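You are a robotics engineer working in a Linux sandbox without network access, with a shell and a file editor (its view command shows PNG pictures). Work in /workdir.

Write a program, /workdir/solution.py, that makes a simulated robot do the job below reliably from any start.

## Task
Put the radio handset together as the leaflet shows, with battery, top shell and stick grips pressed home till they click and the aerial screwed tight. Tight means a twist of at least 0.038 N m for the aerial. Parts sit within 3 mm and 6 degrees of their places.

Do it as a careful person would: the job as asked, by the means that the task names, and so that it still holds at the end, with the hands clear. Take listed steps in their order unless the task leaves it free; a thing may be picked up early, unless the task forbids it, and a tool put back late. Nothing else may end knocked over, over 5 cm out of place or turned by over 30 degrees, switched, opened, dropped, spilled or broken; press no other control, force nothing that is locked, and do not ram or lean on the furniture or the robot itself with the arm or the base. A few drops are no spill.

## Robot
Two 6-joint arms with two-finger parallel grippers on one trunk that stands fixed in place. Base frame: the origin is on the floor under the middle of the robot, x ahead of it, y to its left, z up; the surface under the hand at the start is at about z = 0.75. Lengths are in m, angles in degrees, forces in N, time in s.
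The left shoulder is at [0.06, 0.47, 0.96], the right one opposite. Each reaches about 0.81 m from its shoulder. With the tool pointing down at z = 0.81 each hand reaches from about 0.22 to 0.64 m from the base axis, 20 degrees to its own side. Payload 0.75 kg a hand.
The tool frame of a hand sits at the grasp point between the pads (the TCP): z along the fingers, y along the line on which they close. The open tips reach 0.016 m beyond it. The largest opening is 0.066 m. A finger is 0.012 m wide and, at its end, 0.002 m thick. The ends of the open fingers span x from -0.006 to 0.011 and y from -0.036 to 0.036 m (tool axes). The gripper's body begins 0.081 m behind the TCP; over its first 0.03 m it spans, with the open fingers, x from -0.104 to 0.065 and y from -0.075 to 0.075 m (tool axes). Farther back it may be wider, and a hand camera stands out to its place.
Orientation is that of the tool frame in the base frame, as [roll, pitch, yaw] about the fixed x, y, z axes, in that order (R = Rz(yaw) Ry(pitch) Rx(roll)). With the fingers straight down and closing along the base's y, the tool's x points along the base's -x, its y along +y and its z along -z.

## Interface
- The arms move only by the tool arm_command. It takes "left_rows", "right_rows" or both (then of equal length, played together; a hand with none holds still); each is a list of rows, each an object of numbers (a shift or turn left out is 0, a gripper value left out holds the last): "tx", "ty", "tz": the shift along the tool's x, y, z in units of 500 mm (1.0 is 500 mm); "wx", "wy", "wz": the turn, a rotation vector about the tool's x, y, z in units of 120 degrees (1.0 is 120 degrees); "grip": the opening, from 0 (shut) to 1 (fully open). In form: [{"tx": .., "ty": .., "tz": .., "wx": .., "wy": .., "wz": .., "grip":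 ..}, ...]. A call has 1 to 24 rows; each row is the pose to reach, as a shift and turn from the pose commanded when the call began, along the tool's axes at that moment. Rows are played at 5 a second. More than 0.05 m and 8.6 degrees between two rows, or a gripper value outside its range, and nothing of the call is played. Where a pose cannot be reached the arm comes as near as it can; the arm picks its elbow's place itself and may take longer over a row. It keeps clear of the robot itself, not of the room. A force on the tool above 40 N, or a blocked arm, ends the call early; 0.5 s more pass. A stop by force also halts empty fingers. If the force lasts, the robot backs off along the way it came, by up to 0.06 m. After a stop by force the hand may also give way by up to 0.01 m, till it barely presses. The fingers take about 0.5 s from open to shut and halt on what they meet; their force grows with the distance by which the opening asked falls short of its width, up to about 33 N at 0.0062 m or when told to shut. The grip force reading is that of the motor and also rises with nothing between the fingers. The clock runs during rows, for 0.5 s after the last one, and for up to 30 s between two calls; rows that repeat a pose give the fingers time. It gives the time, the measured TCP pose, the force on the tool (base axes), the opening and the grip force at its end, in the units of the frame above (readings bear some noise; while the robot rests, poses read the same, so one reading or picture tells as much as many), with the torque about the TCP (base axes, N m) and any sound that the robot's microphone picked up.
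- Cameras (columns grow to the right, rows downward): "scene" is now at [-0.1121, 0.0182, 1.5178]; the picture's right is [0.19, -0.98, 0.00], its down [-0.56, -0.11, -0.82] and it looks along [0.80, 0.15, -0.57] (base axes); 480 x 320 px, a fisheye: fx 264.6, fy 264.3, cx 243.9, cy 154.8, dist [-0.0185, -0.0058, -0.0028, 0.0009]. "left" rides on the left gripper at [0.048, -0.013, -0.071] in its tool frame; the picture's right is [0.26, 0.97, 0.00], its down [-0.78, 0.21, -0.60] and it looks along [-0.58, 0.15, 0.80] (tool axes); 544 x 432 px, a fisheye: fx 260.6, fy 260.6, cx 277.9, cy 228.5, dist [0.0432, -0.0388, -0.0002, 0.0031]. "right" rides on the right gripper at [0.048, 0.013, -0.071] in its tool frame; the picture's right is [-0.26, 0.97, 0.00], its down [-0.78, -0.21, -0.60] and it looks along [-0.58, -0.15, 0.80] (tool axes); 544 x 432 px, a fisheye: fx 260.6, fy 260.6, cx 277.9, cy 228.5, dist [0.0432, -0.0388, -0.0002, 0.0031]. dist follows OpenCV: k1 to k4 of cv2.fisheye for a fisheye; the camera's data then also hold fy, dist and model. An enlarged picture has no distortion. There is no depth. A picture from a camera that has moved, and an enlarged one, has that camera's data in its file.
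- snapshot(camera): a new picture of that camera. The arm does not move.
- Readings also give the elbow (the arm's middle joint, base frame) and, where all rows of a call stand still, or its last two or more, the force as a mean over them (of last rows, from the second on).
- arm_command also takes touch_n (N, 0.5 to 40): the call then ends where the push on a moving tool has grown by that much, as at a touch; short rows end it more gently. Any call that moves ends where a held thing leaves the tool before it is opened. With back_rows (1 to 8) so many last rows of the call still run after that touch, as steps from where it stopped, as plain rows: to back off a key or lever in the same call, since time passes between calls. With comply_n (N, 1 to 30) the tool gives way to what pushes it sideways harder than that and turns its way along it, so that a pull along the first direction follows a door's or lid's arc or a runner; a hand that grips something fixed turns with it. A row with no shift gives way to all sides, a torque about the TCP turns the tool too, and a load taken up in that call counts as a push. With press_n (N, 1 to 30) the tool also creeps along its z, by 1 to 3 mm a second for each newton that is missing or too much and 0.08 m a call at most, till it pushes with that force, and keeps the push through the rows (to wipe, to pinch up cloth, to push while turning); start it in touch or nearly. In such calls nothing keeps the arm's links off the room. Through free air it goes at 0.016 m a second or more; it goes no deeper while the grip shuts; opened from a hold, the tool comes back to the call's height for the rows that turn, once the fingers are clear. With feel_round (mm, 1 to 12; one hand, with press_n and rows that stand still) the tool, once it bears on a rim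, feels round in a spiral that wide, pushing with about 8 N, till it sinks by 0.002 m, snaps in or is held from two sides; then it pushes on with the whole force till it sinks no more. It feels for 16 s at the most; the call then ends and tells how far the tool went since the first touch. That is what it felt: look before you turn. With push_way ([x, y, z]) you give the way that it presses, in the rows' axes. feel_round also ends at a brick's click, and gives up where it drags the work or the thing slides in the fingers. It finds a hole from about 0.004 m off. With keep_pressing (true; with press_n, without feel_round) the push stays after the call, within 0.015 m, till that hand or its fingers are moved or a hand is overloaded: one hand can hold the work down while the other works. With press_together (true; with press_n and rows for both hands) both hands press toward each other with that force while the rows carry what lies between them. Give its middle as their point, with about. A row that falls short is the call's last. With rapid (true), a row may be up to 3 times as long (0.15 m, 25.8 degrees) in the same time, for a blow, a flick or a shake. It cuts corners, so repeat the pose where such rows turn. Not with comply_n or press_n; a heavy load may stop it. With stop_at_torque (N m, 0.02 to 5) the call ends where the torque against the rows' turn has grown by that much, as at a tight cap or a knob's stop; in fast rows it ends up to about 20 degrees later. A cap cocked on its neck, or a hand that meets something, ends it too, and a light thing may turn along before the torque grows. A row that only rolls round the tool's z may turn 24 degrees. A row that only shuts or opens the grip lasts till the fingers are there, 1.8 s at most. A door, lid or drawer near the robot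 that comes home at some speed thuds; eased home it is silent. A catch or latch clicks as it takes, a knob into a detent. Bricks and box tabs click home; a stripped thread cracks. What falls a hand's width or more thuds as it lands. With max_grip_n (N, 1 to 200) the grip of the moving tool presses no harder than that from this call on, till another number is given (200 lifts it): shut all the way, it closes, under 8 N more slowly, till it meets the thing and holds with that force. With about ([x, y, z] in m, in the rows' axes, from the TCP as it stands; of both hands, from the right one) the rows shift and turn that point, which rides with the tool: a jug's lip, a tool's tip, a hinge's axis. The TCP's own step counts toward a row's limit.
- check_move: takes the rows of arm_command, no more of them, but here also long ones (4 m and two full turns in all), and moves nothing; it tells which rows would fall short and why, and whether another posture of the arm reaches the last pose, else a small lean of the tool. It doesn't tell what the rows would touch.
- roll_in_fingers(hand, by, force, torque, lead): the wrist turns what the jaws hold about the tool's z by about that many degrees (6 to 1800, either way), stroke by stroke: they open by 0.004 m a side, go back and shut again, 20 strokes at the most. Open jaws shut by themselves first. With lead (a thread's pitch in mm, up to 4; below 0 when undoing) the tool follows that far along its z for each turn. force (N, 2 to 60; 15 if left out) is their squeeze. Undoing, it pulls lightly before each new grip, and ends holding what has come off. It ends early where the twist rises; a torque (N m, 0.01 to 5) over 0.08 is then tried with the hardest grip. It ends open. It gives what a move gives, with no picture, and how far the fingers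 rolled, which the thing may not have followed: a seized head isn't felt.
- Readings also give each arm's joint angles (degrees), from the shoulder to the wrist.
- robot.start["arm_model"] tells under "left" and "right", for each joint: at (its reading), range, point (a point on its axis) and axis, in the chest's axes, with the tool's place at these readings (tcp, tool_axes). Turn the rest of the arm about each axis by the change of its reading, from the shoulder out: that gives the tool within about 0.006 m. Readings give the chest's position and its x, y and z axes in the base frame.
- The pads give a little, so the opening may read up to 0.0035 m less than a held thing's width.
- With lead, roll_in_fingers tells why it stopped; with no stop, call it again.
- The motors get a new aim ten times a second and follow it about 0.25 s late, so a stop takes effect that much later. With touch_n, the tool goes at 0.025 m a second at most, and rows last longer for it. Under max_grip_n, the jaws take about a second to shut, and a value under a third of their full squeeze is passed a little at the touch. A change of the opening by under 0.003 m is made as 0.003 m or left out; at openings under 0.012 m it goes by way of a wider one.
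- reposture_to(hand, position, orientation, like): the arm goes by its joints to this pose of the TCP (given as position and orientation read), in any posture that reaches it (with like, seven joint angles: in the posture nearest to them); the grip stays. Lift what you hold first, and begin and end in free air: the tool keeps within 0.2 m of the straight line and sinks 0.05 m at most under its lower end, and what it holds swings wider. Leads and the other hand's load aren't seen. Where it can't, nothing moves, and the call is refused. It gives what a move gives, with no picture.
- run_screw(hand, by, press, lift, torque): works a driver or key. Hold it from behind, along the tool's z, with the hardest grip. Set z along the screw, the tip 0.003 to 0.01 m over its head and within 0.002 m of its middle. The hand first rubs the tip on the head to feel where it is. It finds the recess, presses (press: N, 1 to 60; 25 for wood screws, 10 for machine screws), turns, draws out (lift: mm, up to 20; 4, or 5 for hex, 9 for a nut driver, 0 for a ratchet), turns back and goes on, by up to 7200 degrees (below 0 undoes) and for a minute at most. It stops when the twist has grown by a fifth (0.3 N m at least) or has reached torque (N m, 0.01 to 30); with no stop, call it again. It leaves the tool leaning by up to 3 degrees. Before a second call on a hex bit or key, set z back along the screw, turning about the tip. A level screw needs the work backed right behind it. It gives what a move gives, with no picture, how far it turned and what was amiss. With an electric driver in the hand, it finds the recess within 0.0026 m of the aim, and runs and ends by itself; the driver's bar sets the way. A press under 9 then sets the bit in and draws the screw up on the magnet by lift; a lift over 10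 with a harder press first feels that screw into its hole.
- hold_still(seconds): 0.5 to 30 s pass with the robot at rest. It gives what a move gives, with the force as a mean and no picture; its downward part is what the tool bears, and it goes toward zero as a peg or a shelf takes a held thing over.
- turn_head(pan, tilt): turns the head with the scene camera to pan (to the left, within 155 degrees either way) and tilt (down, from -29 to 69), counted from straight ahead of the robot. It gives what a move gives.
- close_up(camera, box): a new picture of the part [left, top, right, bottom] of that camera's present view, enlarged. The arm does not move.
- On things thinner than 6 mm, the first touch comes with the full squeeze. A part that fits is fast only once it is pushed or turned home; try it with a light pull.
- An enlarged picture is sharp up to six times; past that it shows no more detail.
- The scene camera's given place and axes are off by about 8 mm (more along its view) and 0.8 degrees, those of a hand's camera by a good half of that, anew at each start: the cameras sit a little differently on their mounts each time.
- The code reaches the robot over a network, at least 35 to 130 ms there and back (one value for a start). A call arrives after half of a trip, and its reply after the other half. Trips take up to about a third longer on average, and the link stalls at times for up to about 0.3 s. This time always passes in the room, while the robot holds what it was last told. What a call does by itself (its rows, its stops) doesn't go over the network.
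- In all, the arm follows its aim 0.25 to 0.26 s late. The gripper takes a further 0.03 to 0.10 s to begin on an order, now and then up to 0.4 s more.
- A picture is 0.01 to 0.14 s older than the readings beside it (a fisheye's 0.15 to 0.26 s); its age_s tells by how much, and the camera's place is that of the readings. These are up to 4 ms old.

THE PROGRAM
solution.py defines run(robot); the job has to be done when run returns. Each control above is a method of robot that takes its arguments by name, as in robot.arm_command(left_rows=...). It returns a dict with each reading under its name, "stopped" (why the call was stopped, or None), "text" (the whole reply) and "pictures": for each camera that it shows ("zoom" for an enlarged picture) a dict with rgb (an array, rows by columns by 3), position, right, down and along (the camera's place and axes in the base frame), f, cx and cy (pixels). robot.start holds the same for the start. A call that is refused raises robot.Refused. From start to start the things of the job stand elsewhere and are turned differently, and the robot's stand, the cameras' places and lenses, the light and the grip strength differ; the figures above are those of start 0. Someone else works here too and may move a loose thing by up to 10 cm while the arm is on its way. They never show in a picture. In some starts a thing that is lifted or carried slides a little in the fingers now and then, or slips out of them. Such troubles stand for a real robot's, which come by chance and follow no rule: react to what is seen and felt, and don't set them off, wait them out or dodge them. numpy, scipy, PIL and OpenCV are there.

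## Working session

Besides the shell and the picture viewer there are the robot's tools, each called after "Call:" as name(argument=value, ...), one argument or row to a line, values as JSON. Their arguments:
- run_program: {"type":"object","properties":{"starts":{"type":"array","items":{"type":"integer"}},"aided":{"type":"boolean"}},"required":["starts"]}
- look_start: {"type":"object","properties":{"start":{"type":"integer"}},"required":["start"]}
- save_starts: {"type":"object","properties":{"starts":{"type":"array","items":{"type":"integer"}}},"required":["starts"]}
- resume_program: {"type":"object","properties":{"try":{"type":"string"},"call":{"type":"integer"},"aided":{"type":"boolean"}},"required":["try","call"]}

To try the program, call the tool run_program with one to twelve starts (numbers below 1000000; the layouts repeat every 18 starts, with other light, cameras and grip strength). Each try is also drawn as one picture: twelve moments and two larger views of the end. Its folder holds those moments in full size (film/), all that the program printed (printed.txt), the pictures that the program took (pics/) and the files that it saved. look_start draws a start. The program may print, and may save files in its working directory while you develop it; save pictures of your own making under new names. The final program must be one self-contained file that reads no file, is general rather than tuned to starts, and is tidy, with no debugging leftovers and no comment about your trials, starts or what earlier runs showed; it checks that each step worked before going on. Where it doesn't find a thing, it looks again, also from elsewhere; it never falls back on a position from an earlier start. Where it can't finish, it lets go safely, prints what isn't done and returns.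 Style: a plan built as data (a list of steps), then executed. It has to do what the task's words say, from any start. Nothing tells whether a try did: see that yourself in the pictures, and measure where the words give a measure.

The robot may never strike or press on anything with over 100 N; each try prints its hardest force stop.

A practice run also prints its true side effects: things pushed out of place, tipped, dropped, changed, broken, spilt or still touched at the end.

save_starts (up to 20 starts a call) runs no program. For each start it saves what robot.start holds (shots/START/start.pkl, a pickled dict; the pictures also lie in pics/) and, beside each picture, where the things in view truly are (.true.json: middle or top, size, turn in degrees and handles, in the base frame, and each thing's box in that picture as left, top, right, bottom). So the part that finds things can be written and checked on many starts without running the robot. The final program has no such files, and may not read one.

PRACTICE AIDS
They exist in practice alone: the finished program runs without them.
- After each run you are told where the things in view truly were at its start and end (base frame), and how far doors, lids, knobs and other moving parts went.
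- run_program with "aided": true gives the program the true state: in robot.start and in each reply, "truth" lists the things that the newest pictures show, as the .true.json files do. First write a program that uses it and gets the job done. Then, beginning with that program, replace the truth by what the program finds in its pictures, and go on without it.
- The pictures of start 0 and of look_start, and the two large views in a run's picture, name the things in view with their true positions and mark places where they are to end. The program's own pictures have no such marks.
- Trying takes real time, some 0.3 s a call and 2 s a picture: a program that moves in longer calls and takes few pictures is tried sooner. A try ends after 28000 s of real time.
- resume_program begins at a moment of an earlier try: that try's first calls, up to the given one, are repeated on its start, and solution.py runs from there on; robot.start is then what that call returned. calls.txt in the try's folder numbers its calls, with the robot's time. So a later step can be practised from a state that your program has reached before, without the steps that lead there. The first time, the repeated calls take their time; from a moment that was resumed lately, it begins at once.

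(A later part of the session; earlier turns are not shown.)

```bash
cd /workdir/dev; wc -l *.py; cat geo.py
```

```text
  248 arm.py
    8 build.py
   39 dbg.py
   52 dv.py
    5 dv2.py
    1 err1.py
   15 fits.py
  382 geo.py
  177 job.py
  100 models.py
   15 mont.py
  246 plan.py
  147 shapes.py
   14 t16.py
   19 t17.py
   41 t18.py
   22 t19.py
   13 t20.py
   11 t21.py
    9 t22.py
   33 truth.py
  178 world.py
   19 x0.py
   18 x1.py
   23 x2.py
   23 x3.py
 1858 total
import math
from dataclasses import dataclass, field

import cv2
import numpy as np
from scipy.optimize import least_squares
from scipy.spatial import ConvexHull
from scipy.spatial.transform import Rotation

MM = 0.001


# ---------------------------------------------------------------- poses

def pose(p=(0, 0, 0), R=None):
    T = np.eye(4)
    T[:3, 3] = p
    if R is not None:
        T[:3, :3] = R
    return T


def rpy(roll=0.0, pitch=0.0, yaw=0.0):
    return Rotation.from_euler("xyz", [roll, pitch, yaw], degrees=True).as_matrix()


def turn(vector):
    return Rotation.from_rotvec(vector).as_matrix()


def turn_of(R):
    return Rotation.from_matrix(R[:3, :3]).as_rotvec()


def inv(T):
    return pose(-T[:3, :3].T @ T[:3, 3], T[:3, :3].T)


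def carry(T, points):
    return np.asarray(points) @ T[:3, :3].T + T[:3, 3]


def step(twist):
    return pose(twist[:3], turn(twist[3:]))


def gap(A, B):
    """The shift and turn that lead from pose A to pose B, in A's axes."""
    D = inv(A) @ B
    return np.r_[D[:3, 3], turn_of(D)]


def unit(v):
    v = np.asarray(v, float)
    return v / np.maximum(np.linalg.norm(v, axis=-1, keepdims=True), 1e-12)


def shifted(T, offset):
    return pose(T[:3, 3] + offset, T[:3, :3])


DOWN = rpy(180, 0, 180)


# ---------------------------------------------------------------- shapes

def outline(width, length, radius=0.0, centre=(0, 0), pieces=4):
    """Corners of a rectangle with rounded corners, counter-clockwise."""
    points = []
    for k, (sx, sy) in enumerate(((1, 1), (-1, 1), (-1, -1), (1, -1))):
        for a in np.radians(90 * k + np.linspace(0, 90, pieces + 1 if radius else 1)):
            points.append((sx * (width / 2 - radius) + radius * math.cos(a), sy * (length / 2 - radius) + radius * math.sin(a)))
    return np.array(points) + centre


def circle(radius, centre=(0, 0), pieces=24):
    a = np.linspace(0, 2 * np.pi, pieces, endpoint=False)
    return np.c_[np.cos(a), np.sin(a)] * radius + centre


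def level(points, z):
    return np.c_[points, np.full(len(points), z)]


class Shape:
    """The edges that a camera can find on a thing, and the convex solids that hide edges. Built in mm."""

    def __init__(self, spacing=1.5):
        self.spacing = spacing
        self.points, self.tangents = np.zeros((0, 3)), np.zeros((0, 3))
        self.rounds, self.solids, self.corners = np.zeros((0, 8)), [], []

    def line(self, a, b):
        a, b = np.array(a, float), np.array(b, float)
        n = max(1, int(np.linalg.norm(b - a) / self.spacing + 0.47))
        along = (np.arange(n)[:, None] + 0.5) / n
        self.points = np.r_[self.points, (a + along * (b - a)) * MM]
        self.tangents = np.r_[self.tangents, np.tile(unit(b - a), (n, 1))]

    def path(self, corners):
        for a, b in zip(corners[:-1], corners[1:]):
            self.line(a, b)

    def loop(self, corners, z):
        self.path(level(np.r_[corners, corners[:1]], z))

    def ring(self, radius, z, centre=(0, 0)):
        rim = circle(1.0, pieces=max(10, int(2 * np.pi * radius / self.spacing + 0.47)))
        self.points = np.r_[self.points, level(rim * radius + centre, z) * MM]
        self.tangents = np.r_[self.tangents, level(rim[:, ::-1] * (-1, 1), 0)]

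    def solid(self, corners):
        corners = np.array(corners, float) * MM
        self.corners.append(corners)
        self.solids.append(np.unique(ConvexHull(corners).equations.round(6), axis=0))

    def prism(self, corners, bottom, top, foot=True):
        self.solid(np.r_[level(corners, bottom), level(corners, top)])
        self.loop(corners, top)
        if foot:
            self.loop(corners, bottom)
        if len(corners) == 4:
            for x, y in corners:
                self.line((x, y, bottom), (x, y, top))

    def cone(self, a, b, first, last):
        """A round surface from a to b with these radii at its ends. Its outline depends on the view."""
        a, b = np.array(a, float), np.array(b, float)
        n = int(np.linalg.norm(b - a) / self.spacing + 0.47)
        along = (np.arange(n)[:, None] + 0.5) / max(n, 1)
        taper = (last - first) / np.linalg.norm(b - a)
        self.rounds = np.r_[self.rounds, np.c_[(a + along * (b - a)) * MM, np.tile(unit(b - a), (n, 1)),
                                               (first + along * (last - first)) * MM, np.full(n, taper)]]

    def turned(self, profile, centre=(0, 0), rings=None):
        """A round body from its (radius, height) corners, of which all or those listed in rings show as edges."""
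        for k, (r, z) in enumerate(profile):
            if rings is None or k in rings:
                self.ring(r, z, centre)
        for (r0, z0), (r1, z1) in zip(profile[:-1], profile[1:]):
            if z1 - z0 > 0.2:
                self.solid(np.r_[level(circle(r0, centre, 12), z0), level(circle(r1, centre, 12), z1)])
                self.cone((*centre, z0), (*centre, z1), r0, r1)

    def add(self, other, T):
        """Take in another shape that stands at pose T."""
        self.points = np.r_[self.points, carry(T, other.points)]
        self.tangents = np.r_[self.tangents, other.tangents @ T[:3, :3].T]
        middle, axis, sizes = np.split(other.rounds, [3, 6], axis=1)
        self.rounds = np.r_[self.rounds, np.c_[carry(T, middle), axis @ T[:3, :3].T, sizes]]
        self.corners += [carry(T, corners) for corners in other.corners]
        self.solids += [planes @ inv(T) for planes in other.solids]
        return self

    def edges(self, eye):
        """Edge points and tangents, with the outlines of the round surfaces as seen from eye."""
        middle, axis, radius, taper = np.split(self.rounds, [3, 6, 7], axis=1)
        height = ((eye - middle) * axis).sum(1, keepdims=True)
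        out = eye - middle - height * axis
        cosine = (radius + taper * height) / np.maximum(np.linalg.norm(out, axis=1, keepdims=True), 1e-9)
        keep = np.abs(cosine[:, 0]) < 0.98
        points, tangents = [self.points], [self.tangents]
        for sign in (1, -1):
            side = cosine * unit(out) + sign * np.sqrt(np.maximum(1 - cosine ** 2, 0)) * np.cross(axis, unit(out))
            points.append((middle + radius * side)[keep])
            tangents.append(unit(axis + taper * side)[keep])
        return np.concatenate(points), np.concatenate(tangents)

    def first_hits(self, eye, points, margin=0.0):
        """At what share of the way from eye to each point one of the solids, grown by margin, is met."""
        shares = np.full(len(points), np.inf)
        for planes in self.solids:
            start = planes[:, :3] @ eye + planes[:, 3] - margin
            slope = (points - eye) @ planes[:, :3].T
            at = -start / np.where(np.abs(slope) < 1e-12, 1e-12, slope)
            enter = np.where(slope < 0, at, 0).max(1)
            leave = np.where(slope >= 0, at, 1).min(1)
            shares = np.minimum(shares, np.where(enter < leave, enter, np.inf))
        return shares

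    def hides(self, eye, points, margin=-0.1 * MM):
        return self.first_hits(eye, points, margin) < 1


# ---------------------------------------------------------------- pictures

class Shot:
    """An enlarged picture with the pose of its camera (x right, y down, z along the view) and the colour it gives the board."""

    def __init__(self, picture, T=None, wood=None):
        self.rgb, self.wood = picture["rgb"], wood
        self.smooth = cv2.GaussianBlur(self.rgb.astype(np.float32), (0, 0), 0.9)
        self.f, self.centre = picture["f"], np.array([picture["cx"], picture["cy"]])
        self.T = camera_pose(picture) if T is None else T
        self.size = np.array(self.rgb.shape[1::-1])

    def project(self, points):
        local = carry(inv(self.T), points)
        return self.f * local[..., :2] / np.maximum(local[..., 2:], 1e-4) + self.centre

    def ray(self, pixel):
        pixel = np.asarray(pixel, float)
        local = np.concatenate([(pixel - self.centre) / self.f, np.ones_like(pixel[..., :1])], -1)
        return unit(local @ self.T[:3, :3].T)

    def on_level(self, pixel, z):
        ray = self.ray(pixel)
        return self.T[:3, 3] + ray * ((z - self.T[2, 3]) / ray[..., 2:])

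    def inside(self, pixels, border=3):
        return ((pixels > border) & (pixels < self.size - 1 - border)).all(-1)

    def sample(self, pixels):
        grid = pixels.astype(np.float32)
        return cv2.remap(self.smooth, grid[..., 0], grid[..., 1], cv2.INTER_LINEAR, borderMode=cv2.BORDER_REPLICATE)

    def edges_across(self, pixels, normals, reach, keep=4):
        """Offsets along the normals (px) and strengths of the clearest edges near each pixel."""
        offsets = np.arange(-reach - 2, reach + 3)
        across = pixels[:, None] + offsets[None, :, None] * normals[:, None]
        along = normals[:, None, ::-1] * (-1, 1)
        profile = sum(self.sample(across + k * along) for k in (-3, -1.5, 0, 1.5, 3)) / 5
        change = (profile[:, 2:] - profile[:, :-2]) / 2
        slope = np.sqrt((change ** 2).mean(-1) + 3 * change.var(-1))
        before, peak, after = slope[:, :-2], slope[:, 1:-1], slope[:, 2:]
        strength = np.where((peak > before) & (peak >= after), peak / (0.7 + 0.012 * profile[:, 2:-2].mean(-1)), 0)
        place = offsets[2:-2] + 0.5 * (before - after) / np.minimum(before - 2 * peak + after, -1e-6)
        best = np.argsort(-strength, 1)[:, :keep]
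        return np.take_along_axis(place, best, 1), np.take_along_axis(strength, best, 1)


def camera_pose(picture):
    axes = np.array([picture["right"], picture["down"], picture["along"]], float).T
    return pose(picture["position"], Rotation.from_matrix(axes).as_matrix())


def seen_edges(shape, T, shot, screens=()):
    """The shape's edge points in view: their indices, points, pixels and normals in the picture."""
    eye = carry(inv(T), shot.T[:3, 3])
    points, tangents = shape.edges(eye)
    world = carry(T, points)
    pixels = shot.project(world)
    along = shot.project(carry(T, points + 1e-4 * tangents)) - pixels
    depth = (world - shot.T[:3, 3]) @ shot.T[:3, 2]
    index = np.flatnonzero(shot.inside(pixels) & (depth > 0.02) & (np.linalg.norm(along, axis=1) * depth > 3e-5 * shot.f))
    index = index[~shape.hides(eye, points[index])]
    for other, place, margin in screens:
        index = index[~other.hides(carry(inv(place), shot.T[:3, 3]), carry(inv(place), world[index]), margin)]
    return index, points[index], pixels[index], unit(along[index])[:, ::-1] * (-1, 1)


def slopes(points, normals, T, shot):
    """How far each point moves along its normal (px) for a small shift and turn of the shape."""
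    local = inv(shot.T) @ T
    at = carry(local, points)
    push = np.c_[normals, -(normals * at[:, :2]).sum(1) / at[:, 2]] * (shot.f / at[:, 2:]) @ local[:3, :3]
    return np.c_[push, np.cross(points, push)]


def nearest_edges(miss, strength, scale):
    """For each point, the offset of its likeliest edge and how much to trust it."""
    trust = np.clip(strength - 1, 0, 3) / 3 * np.exp(-0.5 * (miss / scale) ** 2)
    pick = trust.argmax(1)[:, None]
    return np.take_along_axis(miss, pick, 1)[:, 0], np.take_along_axis(trust, pick, 1)[:, 0]


def belief(shift, tilt, spin=None):
    """How firmly a fit is held to its guess, from the errors expected in mm and degrees."""
    return np.diag(1 / np.r_[np.broadcast_to(shift, 3) * MM, np.radians(np.r_[np.broadcast_to(tilt, 2), tilt if spin is None else spin])] ** 2)


LOOSE = belief(30, 20)


def refine(shape, T, shots, screens=(), guess=None, stiffness=LOOSE, scales=(5, 2.5, 1.2, 0.8)):
    """Lay the shape's edges on the pictures' edges. Returns the pose, the share of edges found and the information."""
    guess = T if guess is None else guess
    share, information = 0.0, np.zeros((6, 6))
    for scale in scales:
        found = []
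        for shot in shots:
            _, points, pixels, normals = seen_edges(shape, T, shot, screens)
            if len(points):
                found.append((shot, points, pixels, normals) + shot.edges_across(pixels, normals, int(2.5 * scale + 2)))
        if sum(len(f[1]) for f in found) < 12:
            return T, 0.0, np.zeros((6, 6))
        for _ in range(5):
            information, pull, trusts = np.zeros((6, 6)), np.zeros(6), []
            for shot, points, pixels, normals, place, strength in found:
                moved = ((shot.project(carry(T, points)) - pixels) * normals).sum(1)
                miss, trust = nearest_edges(place - moved[:, None], strength, scale)
                J = slopes(points, normals, T, shot)
                weighted = J.T * trust / (2 * scale) ** 2
                information += weighted @ J
                pull += weighted @ miss
                trusts.append(trust)
            T = T @ step(np.linalg.solve(information + stiffness, pull + stiffness @ gap(T, guess)))
        share = np.concatenate(trusts).mean()
    return T, share, information


def edge_maps(shot, shrink):
    """Edge strength of the shrunken picture for eight directions."""
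    small = cv2.resize(shot.smooth, None, fx=1 / shrink, fy=1 / shrink, interpolation=cv2.INTER_AREA)
    gx, gy = (cv2.Sobel(small, cv2.CV_32F, dx, 1 - dx) / 8 for dx in (1, 0))
    floor = 1.0 + 0.03 * cv2.blur(small.mean(-1), (3, 3))
    maps = []
    for a in np.arange(8) * np.pi / 8:
        across, along = (np.sqrt((g ** 2).mean(-1) + 3 * g.var(-1)) for g in (gx * math.cos(a) + gy * math.sin(a), gy * math.cos(a) - gx * math.sin(a)))
        strength = np.clip((across - 1.5 * along) / floor - 0.3, 0, 1).astype(np.float32)
        maps.append(cv2.GaussianBlur(strength, (0, 0), 0.8) - 0.6 * cv2.GaussianBlur(strength, (0, 0), 4))
    return maps


def directions(normals):
    return np.round(np.arctan2(normals[:, 1], normals[:, 0]) * 8 / np.pi).astype(int) % 8


def candidates(shape, T, shot, screens, reach, rolls=(0,), ranges=(1,), keep=3):
    """Poses within reach (m) across the line of sight at which the shape's edges fall on edges of the picture."""
    eye = shot.T[:3, 3]
    _, points, pixels, _ = seen_edges(shape, T, shot, screens)
    if len(points) < 12:
        return []
    middle = carry(T, points.mean(0))
    sight, distance = unit(middle - eye), np.linalg.norm(middle - eye)
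    shrink = int(np.clip(np.ptp(pixels, axis=0).max() / 110, 1, 4))
    r = int(min(reach * shot.f / distance, 200) / shrink) + 1
    maps = [np.pad(m, r + 1) for m in edge_maps(shot, shrink)]
    peaks = []
    for roll in rolls:
        for factor in ranges:
            trial = pose(eye + (middle - eye) * factor, turn(sight * math.radians(roll))) @ pose(-middle) @ T
            _, points, pixels, normals = seen_edges(shape, trial, shot, screens)
            every = max(1, len(points) // 250)
            cells = np.round((pixels[::every] + 0.5) / shrink - 0.5).astype(int)
            score = np.zeros((2 * r + 1, 2 * r + 1), np.float32)
            for (u, v), b in zip(cells, directions(normals[::every])):
                score += maps[b][v + 1:v + 2 * r + 2, u + 1:u + 2 * r + 2]
            score /= max(len(cells), 12)
            tops = np.argwhere((score == cv2.dilate(score, np.ones((5, 5)))) & (score > max(0.7 * score.max(), 0)))
            peaks += [(score[v, u], trial, (np.array([u, v]) - r) * shrink) for v, u in tops]
    poses = []
    for _, trial, shift in sorted(peaks, key=lambda p: -p[0]):
        at = carry(trial, carry(inv(T), middle))
        moved = shifted(trial, eye + shot.ray(shot.project(at) + shift) * np.linalg.norm(at - eye) - at)
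        if all(np.linalg.norm(gap(moved, other) * (1, 1, 1, 0.03, 0.03, 0.03)) > 0.0015 for other in poses):
            poses.append(moved)
        if len(poses) == keep:
            break
    return poses


def shaken(shape, fit, shots, screens, guess, stiffness):
    """The best of a fit and of fits begun beside it, in the directions that the pictures tell least about."""
    T, _, information = fit
    size = np.r_[1, 1, 1, [1 / np.ptp(shape.points, axis=0).max()] * 3]
    values, ways = np.linalg.eigh((information + stiffness) * np.outer(size, size))
    spread = math.sqrt(sum(len(seen_edges(shape, T, shot, screens)[0]) for shot in shots))
    nudges = [sign * min(spread / math.sqrt(value), 0.008) * way * size for value, way in zip(values[:3], ways.T) for sign in (1, -1)]
    return max([fit] + [refine(shape, T @ step(n), shots, screens, guess, stiffness, (2, 1.2)) for n in nudges], key=lambda f: f[1])


def locate(shape, T, shots, screens=(), reach=0.01, rolls=(0,), ranges=(1,), stiffness=LOOSE, keep=3):
    """The best fit of the shape within reach of pose T: pose, share of edges found, information."""
    starts = [T] + candidates(shape, T, shots[0], screens, reach, rolls, ranges, keep)
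    fits = [refine(shape, start, shots, screens, T, stiffness, scales) for start in starts for scales in ((6, 3, 1.2), (2, 1.2))]
    fit = shaken(shape, max(fits, key=lambda f: f[1]), shots, screens, T, stiffness)
    return refine(shape, fit[0], shots, screens, T, stiffness, (1.2, 0.9))


def sweep(shape, shot, xs, ys, z, yaws):
    """The pose on a level grid at which the shape's edges fall best on those of the picture."""
    maps, spots = np.array(edge_maps(shot, 2)), np.array([(x, y, z) for x in xs for y in ys])
    best = []
    for yaw in yaws:
        R = rpy(yaw=yaw)
        _, points, _, normals = seen_edges(shape, pose(spots.mean(0), R), shot)
        cells = np.clip((shot.project(points @ R.T + spots[:, None]) + 0.5) / 2, 0, np.array(maps.shape[:0:-1]) - 1).astype(int)
        score = maps[directions(normals), cells[..., 1], cells[..., 0]].mean(1)
        best.append((score.max(), pose(spots[score.argmax()], R)))
    return max(best, key=lambda b: b[0])[1]
```

```bash
cd /workdir/dev; cat shapes.py; cat arm.py
```

```text
from geo import *


# ---------------------------------------------------------------- the parts, in mm, turned as the leaflet shows them

BOARD = outline(250, 520, centre=(-10, 0))
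BOARD_HEIGHT = 14
TABLE = 0.75


def board_shape():
    """The board with its two rails."""
    shape = Shape(8)
    shape.prism(BOARD, -BOARD_HEIGHT, 0, foot=False)
    for y in (148, 192):
        shape.prism(outline(48, 6, centre=(35, y)), 0, 8)
    return shape


def pegs_shape():
    shape = Shape(8)
    for centre in ((-75, -127), (-75, -172), (-40, -222)):
        shape.prism(outline(5, 5, centre=centre), 0, 7)
    return shape


def lower_shell_shape():
    """The lower shell between the blocks that hold it on the board."""
    shape = Shape(2)
    outer, inner = outline(54, 160, 9.1), outline(48.9, 154.9, 6.5)
    for k in range(len(outer)):
        wall = np.array([outer[k - 1], outer[k], inner[k], inner[k - 1]])
        shape.solid(np.r_[level(wall, 0), level(wall, 13.7)])
    shape.solid(np.r_[level(inner, 0), level(inner, 2.8)])
    for corners, z in ((outer, 13.7), (inner, 13.7), (inner, 2.8), (outer, 0)):
        shape.loop(corners, z)
    for side in (1, -1):
        for centre, size in [((side * 33.3, y), (10.9, 21.7)) for y in (57.9, 0, -57.9)] + [((0, side * 86.2), (21.7, 10.9))]:
            shape.prism(outline(*size, centre=centre), 0, 8.45)
            shape.ring(2.2, 9, centre)
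        shape.turned([(4, 2.8), (4, 10.8), (1.96, 10.8), (1.96, 15.75)], (side * 13, -21 + side * 34))
        shape.turned([(3, 2.8), (3, 10.8)], (-side * 13, -21 + side * 34))
        for y in (29.2, 67.6):
            shape.prism(outline(1.85, 9.5, centre=(side * 14.5, y)), 2.8, 6.7)
        for y in (22, -66):
            shape.prism(outline(3.4, 8.1, centre=(side * 22.7, y)), 2.8, 16)
    shape.prism(outline(30.8, 2.5, centre=(0, 23)), 2.8, 6.7)
    shape.turned([(4.45, 2.8), (4.45, 25.3), (2, 25.3), (2, 33.8)], (0, -69))
    return shape


def battery_shape():
    shape = Shape(1.5)
    core = outline(24, 42.8, centre=(0, -1.6))
    shape.solid(np.concatenate([level(outline(24 + 2 * r, 42.8 + 2 * r, r, (0, -1.6), 2), 8.5 + side * z)
                                for r, z in ((1, 7.5), (0.7, 8.2), (0.01, 8.5)) for side in (1, -1)]))
    for k in range(4):
        for a, b in (((*core[k - 1], 1), (*core[k], 1)), ((*core[k - 1], 16), (*core[k], 16)), ((*core[k], 1), (*core[k], 16))):
            shape.cone(a, b, 1, 1)
    shape.line((-12, 11.85, 17), (12, 11.85, 17))
    shape.path([(-12.8, 11.85, 16.8), (-12.8, 20.6, 16.8), (12.8, 20.6, 16.8), (12.8, 11.85, 16.8)])
    for x, radius in ((-6.3, 2.9), (6.3, 3.7)):
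        shape.add(round_shape([(radius, 20.8), (radius, 24)], rings=(1,), spacing=1.5), pose((x * MM, 0, 8.5 * MM), rpy(-90)))
    return shape


def circuit_board_shape():
    shape = Shape(1.5)
    shape.prism(outline(38, 80, 2.66, pieces=2), 0, 1.6, foot=False)
    for side in (1, -1):
        centre = (0, side * 22.95)
        shape.ring(2.24, 1.6, (side * 13, side * 34))
        shape.prism(outline(15.2, 15.2, centre=centre), 1.6, 11.8, foot=False)
        shape.prism(outline(3.8, 9.75, centre=(-9.5, centre[1])), 2.3, 10.95)
        shape.ring(4.96, 12.1, centre)
        shape.turned([(2.2, 14.5), (2.2, 28.25), (1.3, 29.15)], centre, rings=(1, 2))
    shape.prism(outline(6.8, 6.8), 1.6, 4.1)
    shape.turned([(2, 4.1), (2, 10.2)])
    shape.prism(outline(5, 18, centre=(13.45, 0)), 1.6, 3.3, foot=False)
    shape.turned([(2.5, 1.6), (2.5, 9.1)], (-13.95, -12))
    return shape


def top_shell_shape():
    shape = Shape(2)
    shape.prism(outline(54, 160, 9), 0, 13.6)
    shape.loop(outline(29.9, 56, centre=(0, 45.2)), 13.6)
    for y in (2, -44):
        shape.ring(9.9, 14.1, (0, y))
        shape.ring(6.15, 14.1, (0, y))
    shape.ring(6.35, 13.6, (0, -21))
    shape.ring(2.5, 13.6, (0, -69))
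    return shape


def round_shape(profile, rings=None, spacing=1.0):
    shape = Shape(spacing)
    shape.turned(profile, rings=rings)
    return shape


def leaflet_shape():
    """A card that leans back on its stand."""
    shape = Shape(8)
    face = [(-92, -210, 0), (56, -210, 265), (56, 210, 265), (-92, 210, 0)]
    shape.path(face + face[:1])
    shape.solid(face + [(96, -210, 0), (96, 210, 0)])
    return shape


# ---------------------------------------------------------------- the hand, in mm in the tool frame

OPENING = 0.066
PAD = np.array([2.9, 0, 13.8]) * MM
FINGER_TIP = np.array([(8.2, -0.1, 16.45), (-1.65, -0.15, 16.3), (-1.6, 1.5, 17.5), (7.9, 1.5, 17.5)])
FINGER_WAIST = np.array([(15.35, 3.95, -21.7), (-15.2, 3.6, -21.7), (-15, 18.4, -21.7), (15.75, 18.4, -21.7)])
FINGER_WINDOW = np.array([(-5.45, 3.8, -21.7), (1.9, 1.7, -1.2), (5.85, 3.8, -21.7)])
HAND_BODY = [((-36, 36), (-77, 77), (-135, -80)), ((-105, -36), (-26, 26), (-150, -78)), ((28, 67), (-32, 32), (-115, -58)),
             ((-45, 45), (-45, 45), (-220, -135))]


def fingers_shape(opening):
    shape = Shape(1)
    root = 2 * FINGER_WAIST - FINGER_TIP
    for side in (1, -1):
        tip, waist, window, far = ((p + (0, opening / MM / 2, 0)) * (1, side, 1) for p in (FINGER_TIP, FINGER_WAIST, FINGER_WINDOW, root))
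        shape.solid(np.r_[tip, far])
        shape.path([waist[1], tip[1], tip[0], tip[3], waist[3]])
        shape.path(window)
    return shape


def finger_points(opening):
    """Points on the outside of both fingers."""
    corners = [FINGER_TIP + share * (FINGER_WAIST - FINGER_TIP) for share in np.r_[0:0.5:0.1, 0.5:2.5:0.25]]
    points = np.concatenate([c + share * (np.roll(c, 1, 0) - c) for c in corners for share in (0, 0.33, 0.67)])
    points[:, 1] = np.minimum(points[:, 1], 30) + opening / MM / 2
    return np.r_[points, points * (1, -1, 1)] * MM


def body_points():
    """Points on the outside of the gripper's body and wrist."""
    points = []
    for box in HAND_BODY:
        grid = np.stack(np.meshgrid(*[np.linspace(a, b, int((b - a) / 14) + 2) for a, b in box]), -1).reshape(-1, 3)
        points.append(grid[((grid == np.min(box, 1)) | (grid == np.max(box, 1))).any(1)])
    return np.concatenate(points) * MM
from shapes import *


# ---------------------------------------------------------------- arms

def about(axis, angle):
    """Turns about the y (1) or z (2) axis, for one angle or many."""
    a, b = (axis + 1) % 3, (axis + 2) % 3
    R = np.zeros(np.shape(angle) + (3, 3))
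    R[..., axis, axis] = 1
    R[..., a, a] = R[..., b, b] = np.cos(angle)
    R[..., b, a] = np.sin(angle)
    R[..., a, b] = -R[..., b, a]
    return R


class Linkage:
    """Kinematics of one arm: base turn, shoulder, elbow and a three-joint wrist."""

    def __init__(self, model, chest):
        point, at = np.array(model["point"]), np.radians(model["at"])
        upper = point[3] - point[1]
        outward = about(2, at[0] * model["axis"][0][2])[:, 0]
        self.shoulder = point[1] + chest
        self.upper, self.fore = np.linalg.norm(upper), np.linalg.norm(point[5] - point[3])
        self.hand = np.linalg.norm(model["tcp"] - point[5])
        self.bend = math.atan2(upper @ outward, upper[2]) - at[1]

    def forward(self, q):
        base = about(2, q[0])
        fore = base @ about(1, q[1] + q[2])
        R = fore @ about(2, q[3]) @ about(1, q[4]) @ about(2, q[5])
        elbow = self.shoulder + base @ about(1, q[1] + self.bend)[:, 2] * self.upper
        return pose(elbow + fore[:, 2] * self.fore + R[:, 2] * self.hand, R)

    def wrist(self, T):
        return T[..., :3, 3] - self.hand * T[..., :3, 2] - self.shoulder

    def inverse(self, T):
        """Joint angles for one pose or many."""
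        x, y, z = np.moveaxis(self.wrist(T), -1, 0)
        cosine = (x * x + y * y + z * z - self.upper ** 2 - self.fore ** 2) / (2 * self.upper * self.fore)
        base, elbow = np.arctan2(y, x), np.arccos(np.clip(cosine, -1, 1))
        lift = np.arctan2(np.hypot(x, y), z) - np.arctan2(self.fore * np.sin(elbow), self.upper + self.fore * np.cos(elbow))
        M = about(1, -lift - elbow) @ about(2, -base) @ T[..., :3, :3]
        return np.stack([base, lift - self.bend, elbow + self.bend, np.arctan2(M[..., 1, 2], M[..., 0, 2]),
                         np.arccos(np.clip(M[..., 2, 2], -1, 1)), np.arctan2(M[..., 2, 1], -M[..., 2, 0])], -1)


def lens_pixels(lens, T, points):
    """Where points fall in the full fisheye picture of a camera at pose T."""
    local = carry(inv(T), np.atleast_2d(points))
    radius = np.maximum(np.hypot(local[:, 0], local[:, 1]), 1e-9)
    angle = np.arctan2(radius, local[:, 2])
    bent = angle * (1 + sum(k * angle ** (2 * n + 2) for n, k in enumerate(lens["dist"])))
    return local[:, :2] * (bent / radius)[:, None] * (lens["f"], lens["fy"]) + (lens["cx"], lens["cy"])


def eased(rows):
    """Shares of a way, one for each row, slower at both ends."""
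    speeds = [0.5] + [1.0] * int(rows - 0.001) + [0.5, 0.2] if rows > 0.5 else [1.0, 0.5] if rows > 0.1 else [1.0]
    return np.cumsum(speeds) / sum(speeds)


class Rig:
    """The robot and its latest readings."""

    def __init__(self, robot):
        self.robot, self.readings, self.clicks = robot, dict(robot.start), 0
        self.arms = [Arm(self, "left"), Arm(self, "right")]

    def call(self, name, **arguments):
        reply = getattr(self.robot, name)(**arguments)
        self.readings.update(reply)
        self.clicks += sum(reply["text"].count(sound) for sound in ("snap", "click"))
        return reply

    def enlarge(self, camera, T, points, margin):
        """An enlarged picture round the points, from a camera believed to be at pose T."""
        lens = self.robot.start["pictures"][camera]
        size = np.array(lens["rgb"].shape[1::-1])
        pixels = np.clip(lens_pixels(lens, T, points), 0, size)
        half = np.maximum(np.ptp(pixels, axis=0) / 2 + margin, 35)
        middle = np.clip((pixels.min(0) + pixels.max(0)) / 2, 35, size - 35)
        box = np.r_[np.maximum(middle - half, 0), np.minimum(middle + half, size)]
        return self.call("close_up", camera=camera, box=[int(v) for v in box])["pictures"]["zoom"]


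FRICTION = np.radians([0.3, 0.75, 0.48, 0.2, 0.13, 0.27])
STIFFNESS = np.array([70, 265, 227, 40, 37, 25])


class Arm:
    """One arm, moved by its joint angles, with friction and the errors of its readings allowed for."""

    def __init__(self, rig, side):
        start = rig.robot.start
        self.rig, self.side = rig, side
        self.linkage = Linkage(start["arm_model"][side], np.array(start["chest position"]))
        self.aim, self.opening = self.read(), OPENING
        self.mount = inv(self.aim) @ camera_pose(start["pictures"][side])
        self.errors, self.sightings, self.wood = np.zeros((3, 6)), [], None
        self.bias, self.friction = np.zeros(6), FRICTION.copy()
        self.doubt = np.diag(np.r_[np.full(6, 0.01), 0.3 * FRICTION]) ** 2

    def reading(self, name):
        return self.rig.readings[f"{self.side}_{name}"]

    def read(self):
        return pose(self.reading("position"), rpy(*self.reading("orientation")))

    @property
    def q(self):
        return self.linkage.inverse(self.read())

    @property
    def tool(self):
        return self.tool_at(self.q)

    @property
    def camera(self):
        return self.tool @ self.mount @ step(self.errors[2])

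    def tool_at(self, q):
        return step(self.errors[0]) @ self.linkage.forward(q + self.errors[1])

    def joints_for(self, T):
        return self.linkage.inverse(inv(step(self.errors[0])) @ T) - self.errors[1]

    def calibrate(self, seen, fixture):
        """Fit the errors of the arm's foot, joints and camera to all sightings of the fixture."""
        self.sightings.append((self.q, inv(self.camera) @ seen))
        expected = np.r_[[0.012] * 3, [0.015] * 3, [0.03] * 6, [0.0003] * 3, [0.003] * 3]

        def misses(scaled):
            foot, joints, camera = (scaled * expected).reshape(3, 6)
            before, after = step(foot), self.mount @ step(camera)
            gaps = [gap(fixture, before @ self.linkage.forward(q + joints) @ after @ view) for q, view in self.sightings]
            return np.r_[np.ravel(np.array(gaps) / ([0.0005] * 3 + [0.005] * 3)), scaled]

        self.errors = (least_squares(misses, self.errors.ravel() / expected, loss="soft_l1", f_scale=2).x * expected).reshape(3, 6)

    def look(self, points, margin=12):
        """An enlarged picture round the points from the hand's camera."""
        return Shot(self.rig.enlarge(self.side, self.camera, points, margin), self.camera, self.wood)

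    def send(self, commands, **options):
        """Play joint commands as rows. Returns whether all of them were played."""
        poses, last = [], self.aim
        for q in commands:
            goal = self.linkage.forward(q)
            change = gap(last, goal)
            n = int(max(np.linalg.norm(change[:3]) / 0.049, np.linalg.norm(change[3:]) / math.radians(8.5))) + 1
            poses += [last @ step(change * (k + 1) / n) for k in range(n)]
            last = goal
        return all(self.play(poses[first:first + 24], **options) for first in range(0, len(poses), 24))

    def play(self, poses, **options):
        rows = [dict(zip(("tx", "ty", "tz", "wx", "wy", "wz"), (gap(self.aim, T) * ([2] * 3 + [1.5 / np.pi] * 3)).round(7).tolist()),
                     grip=self.opening / OPENING) for T in poses]
        stopped = self.rig.call("arm_command", **{self.side + "_rows": rows}, **options)["stopped"]
        self.aim = self.read() if stopped else poses[-1]
        return not stopped

    def grip(self, opening, **options):
        self.opening = min(opening, OPENING)
        self.play([self.aim] * 2, **options)
        return self.reading("width")

    def follow(self, path, free=True):
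        """Go through the joint angles of path. Each joint is led by its friction and ends unloaded."""
        start = at = self.q
        way, commands = np.zeros(6), []
        for q in path:
            way, at = np.where(np.abs(q - at) > 0.0002, np.sign(q - at), way), q
            commands.append(q + self.bias + way * self.friction)
        done = self.send(commands + commands[-1:] * 2 + [at + self.bias])
        if done and free:
            self.learn(at, way, np.linalg.norm(at - start))
        return done

    def learn(self, goal, way, travel):
        """Update the joints' bias and friction from where they came to rest."""
        read, q = self.read(), self.q
        spread = self.linkage.inverse(np.array([read @ step(d) for d in np.diag([0.0003] * 3 + [0.002] * 3)])) - q
        noise = spread.T @ spread + np.diag(np.where(way, 0.0005, 1.0) ** 2)
        self.doubt[:6, :6] += np.eye(6) * ((0.004 * travel) ** 2 + 0.0001 ** 2)
        H = np.c_[np.eye(6), np.diag(way)]
        gain = self.doubt @ H.T @ np.linalg.inv(H @ self.doubt @ H.T + noise)
        change = gain @ np.clip(goal - q, -0.015, 0.015)
        self.bias, self.friction = self.bias + change[:6], np.clip(self.friction + change[6:], 0.4 * FRICTION, 2 * FRICTION)
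        self.doubt -= gain @ H @ self.doubt

    def line(self, T, pace=1.0, start=None):
        """Joint angles that take the tool along a straight line to T, one for each row."""
        first, last = self.q if start is None else start, self.joints_for(T)
        A = self.tool_at(first)
        swing = turn_of(inv(A) @ T @ pose(R=about(2, first[5] - last[5])))
        rows = max(np.linalg.norm(T[:3, 3] - A[:3, 3]) / 0.04, (np.linalg.norm(swing) + abs(last[5] - first[5])) / 0.14) / pace
        shares = eased(rows)
        path = self.joints_for(np.array([pose(A[:3, 3] + s * (T[:3, 3] - A[:3, 3]), A[:3, :3] @ turn(s * swing)) for s in shares]))
        path[:, 5] = first[5] + shares * (last[5] - first[5])
        return list(path)

    def jacobian(self, q, point):
        """How a point of the tool frame shifts, and the tool turns, for each joint."""
        T = self.tool_at(q)
        others = [self.tool_at(q + d) for d in np.eye(6) * 1e-5]
        return np.array([np.r_[carry(U, point) - carry(T, point), turn_of(U @ inv(T))] for U in others]).T / 1e-5

    def finely(self, T, point):
        """Joint angles that bring a point of the tool frame to its place at pose T, leaving the coarsest joints at rest."""
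        q, joints, weights = self.q, [1, 3, 4, 5], np.array([1, 1, 1, 0.01, 0.01, 0.04])
        for _ in range(3):
            at = self.tool_at(q)
            miss = np.r_[carry(T, point) - carry(at, point), turn_of(T @ inv(at))]
            q[joints] += np.linalg.lstsq(self.jacobian(q, point)[:, joints] * weights[:, None], miss * weights, rcond=None)[0]
        return q

    def miss(self, T, point):
        return carry(T, point) - carry(self.tool, point)

    def nudge(self, T, point, free=True):
        q = self.q
        goal = self.finely(T, point)
        return self.follow([q + s * (goal - q) for s in eased(np.linalg.norm(self.miss(T, point)) / 0.008)], free)

    def steer(self, T, point, tolerance):
        """Aim with the wrist alone, until the shoulder alone could lower the point to its place at pose T."""
        for _ in range(5):
            q, goal = self.q, self.finely(T, point)
            goal[1] = q[1]
            aside = self.jacobian(q, point) @ (goal - q)
            if np.linalg.norm(aside[:2]) + 0.02 * abs(aside[5]) < tolerance:
                break
            self.follow([goal])

    def lower(self, point, depth, free=False):
        """Lower a point of the tool frame with the shoulder alone. Returns how far it fell short."""
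        q, height = self.q, carry(self.tool, point)[2]
        way = np.eye(6)[1] * -depth / self.jacobian(q, point)[2, 1]
        self.follow([q + share * way for share in eased(abs(depth) / 0.003)], free)
        return carry(self.tool, point)[2] - height + depth

    def push(self, q, point, forces):
        """Bear straight down through a point of the tool frame, with one of the forces in each row."""
        lead = -self.jacobian(q, point)[2] / STIFFNESS
        return self.send([q + self.bias + lead * force for force in forces])
```

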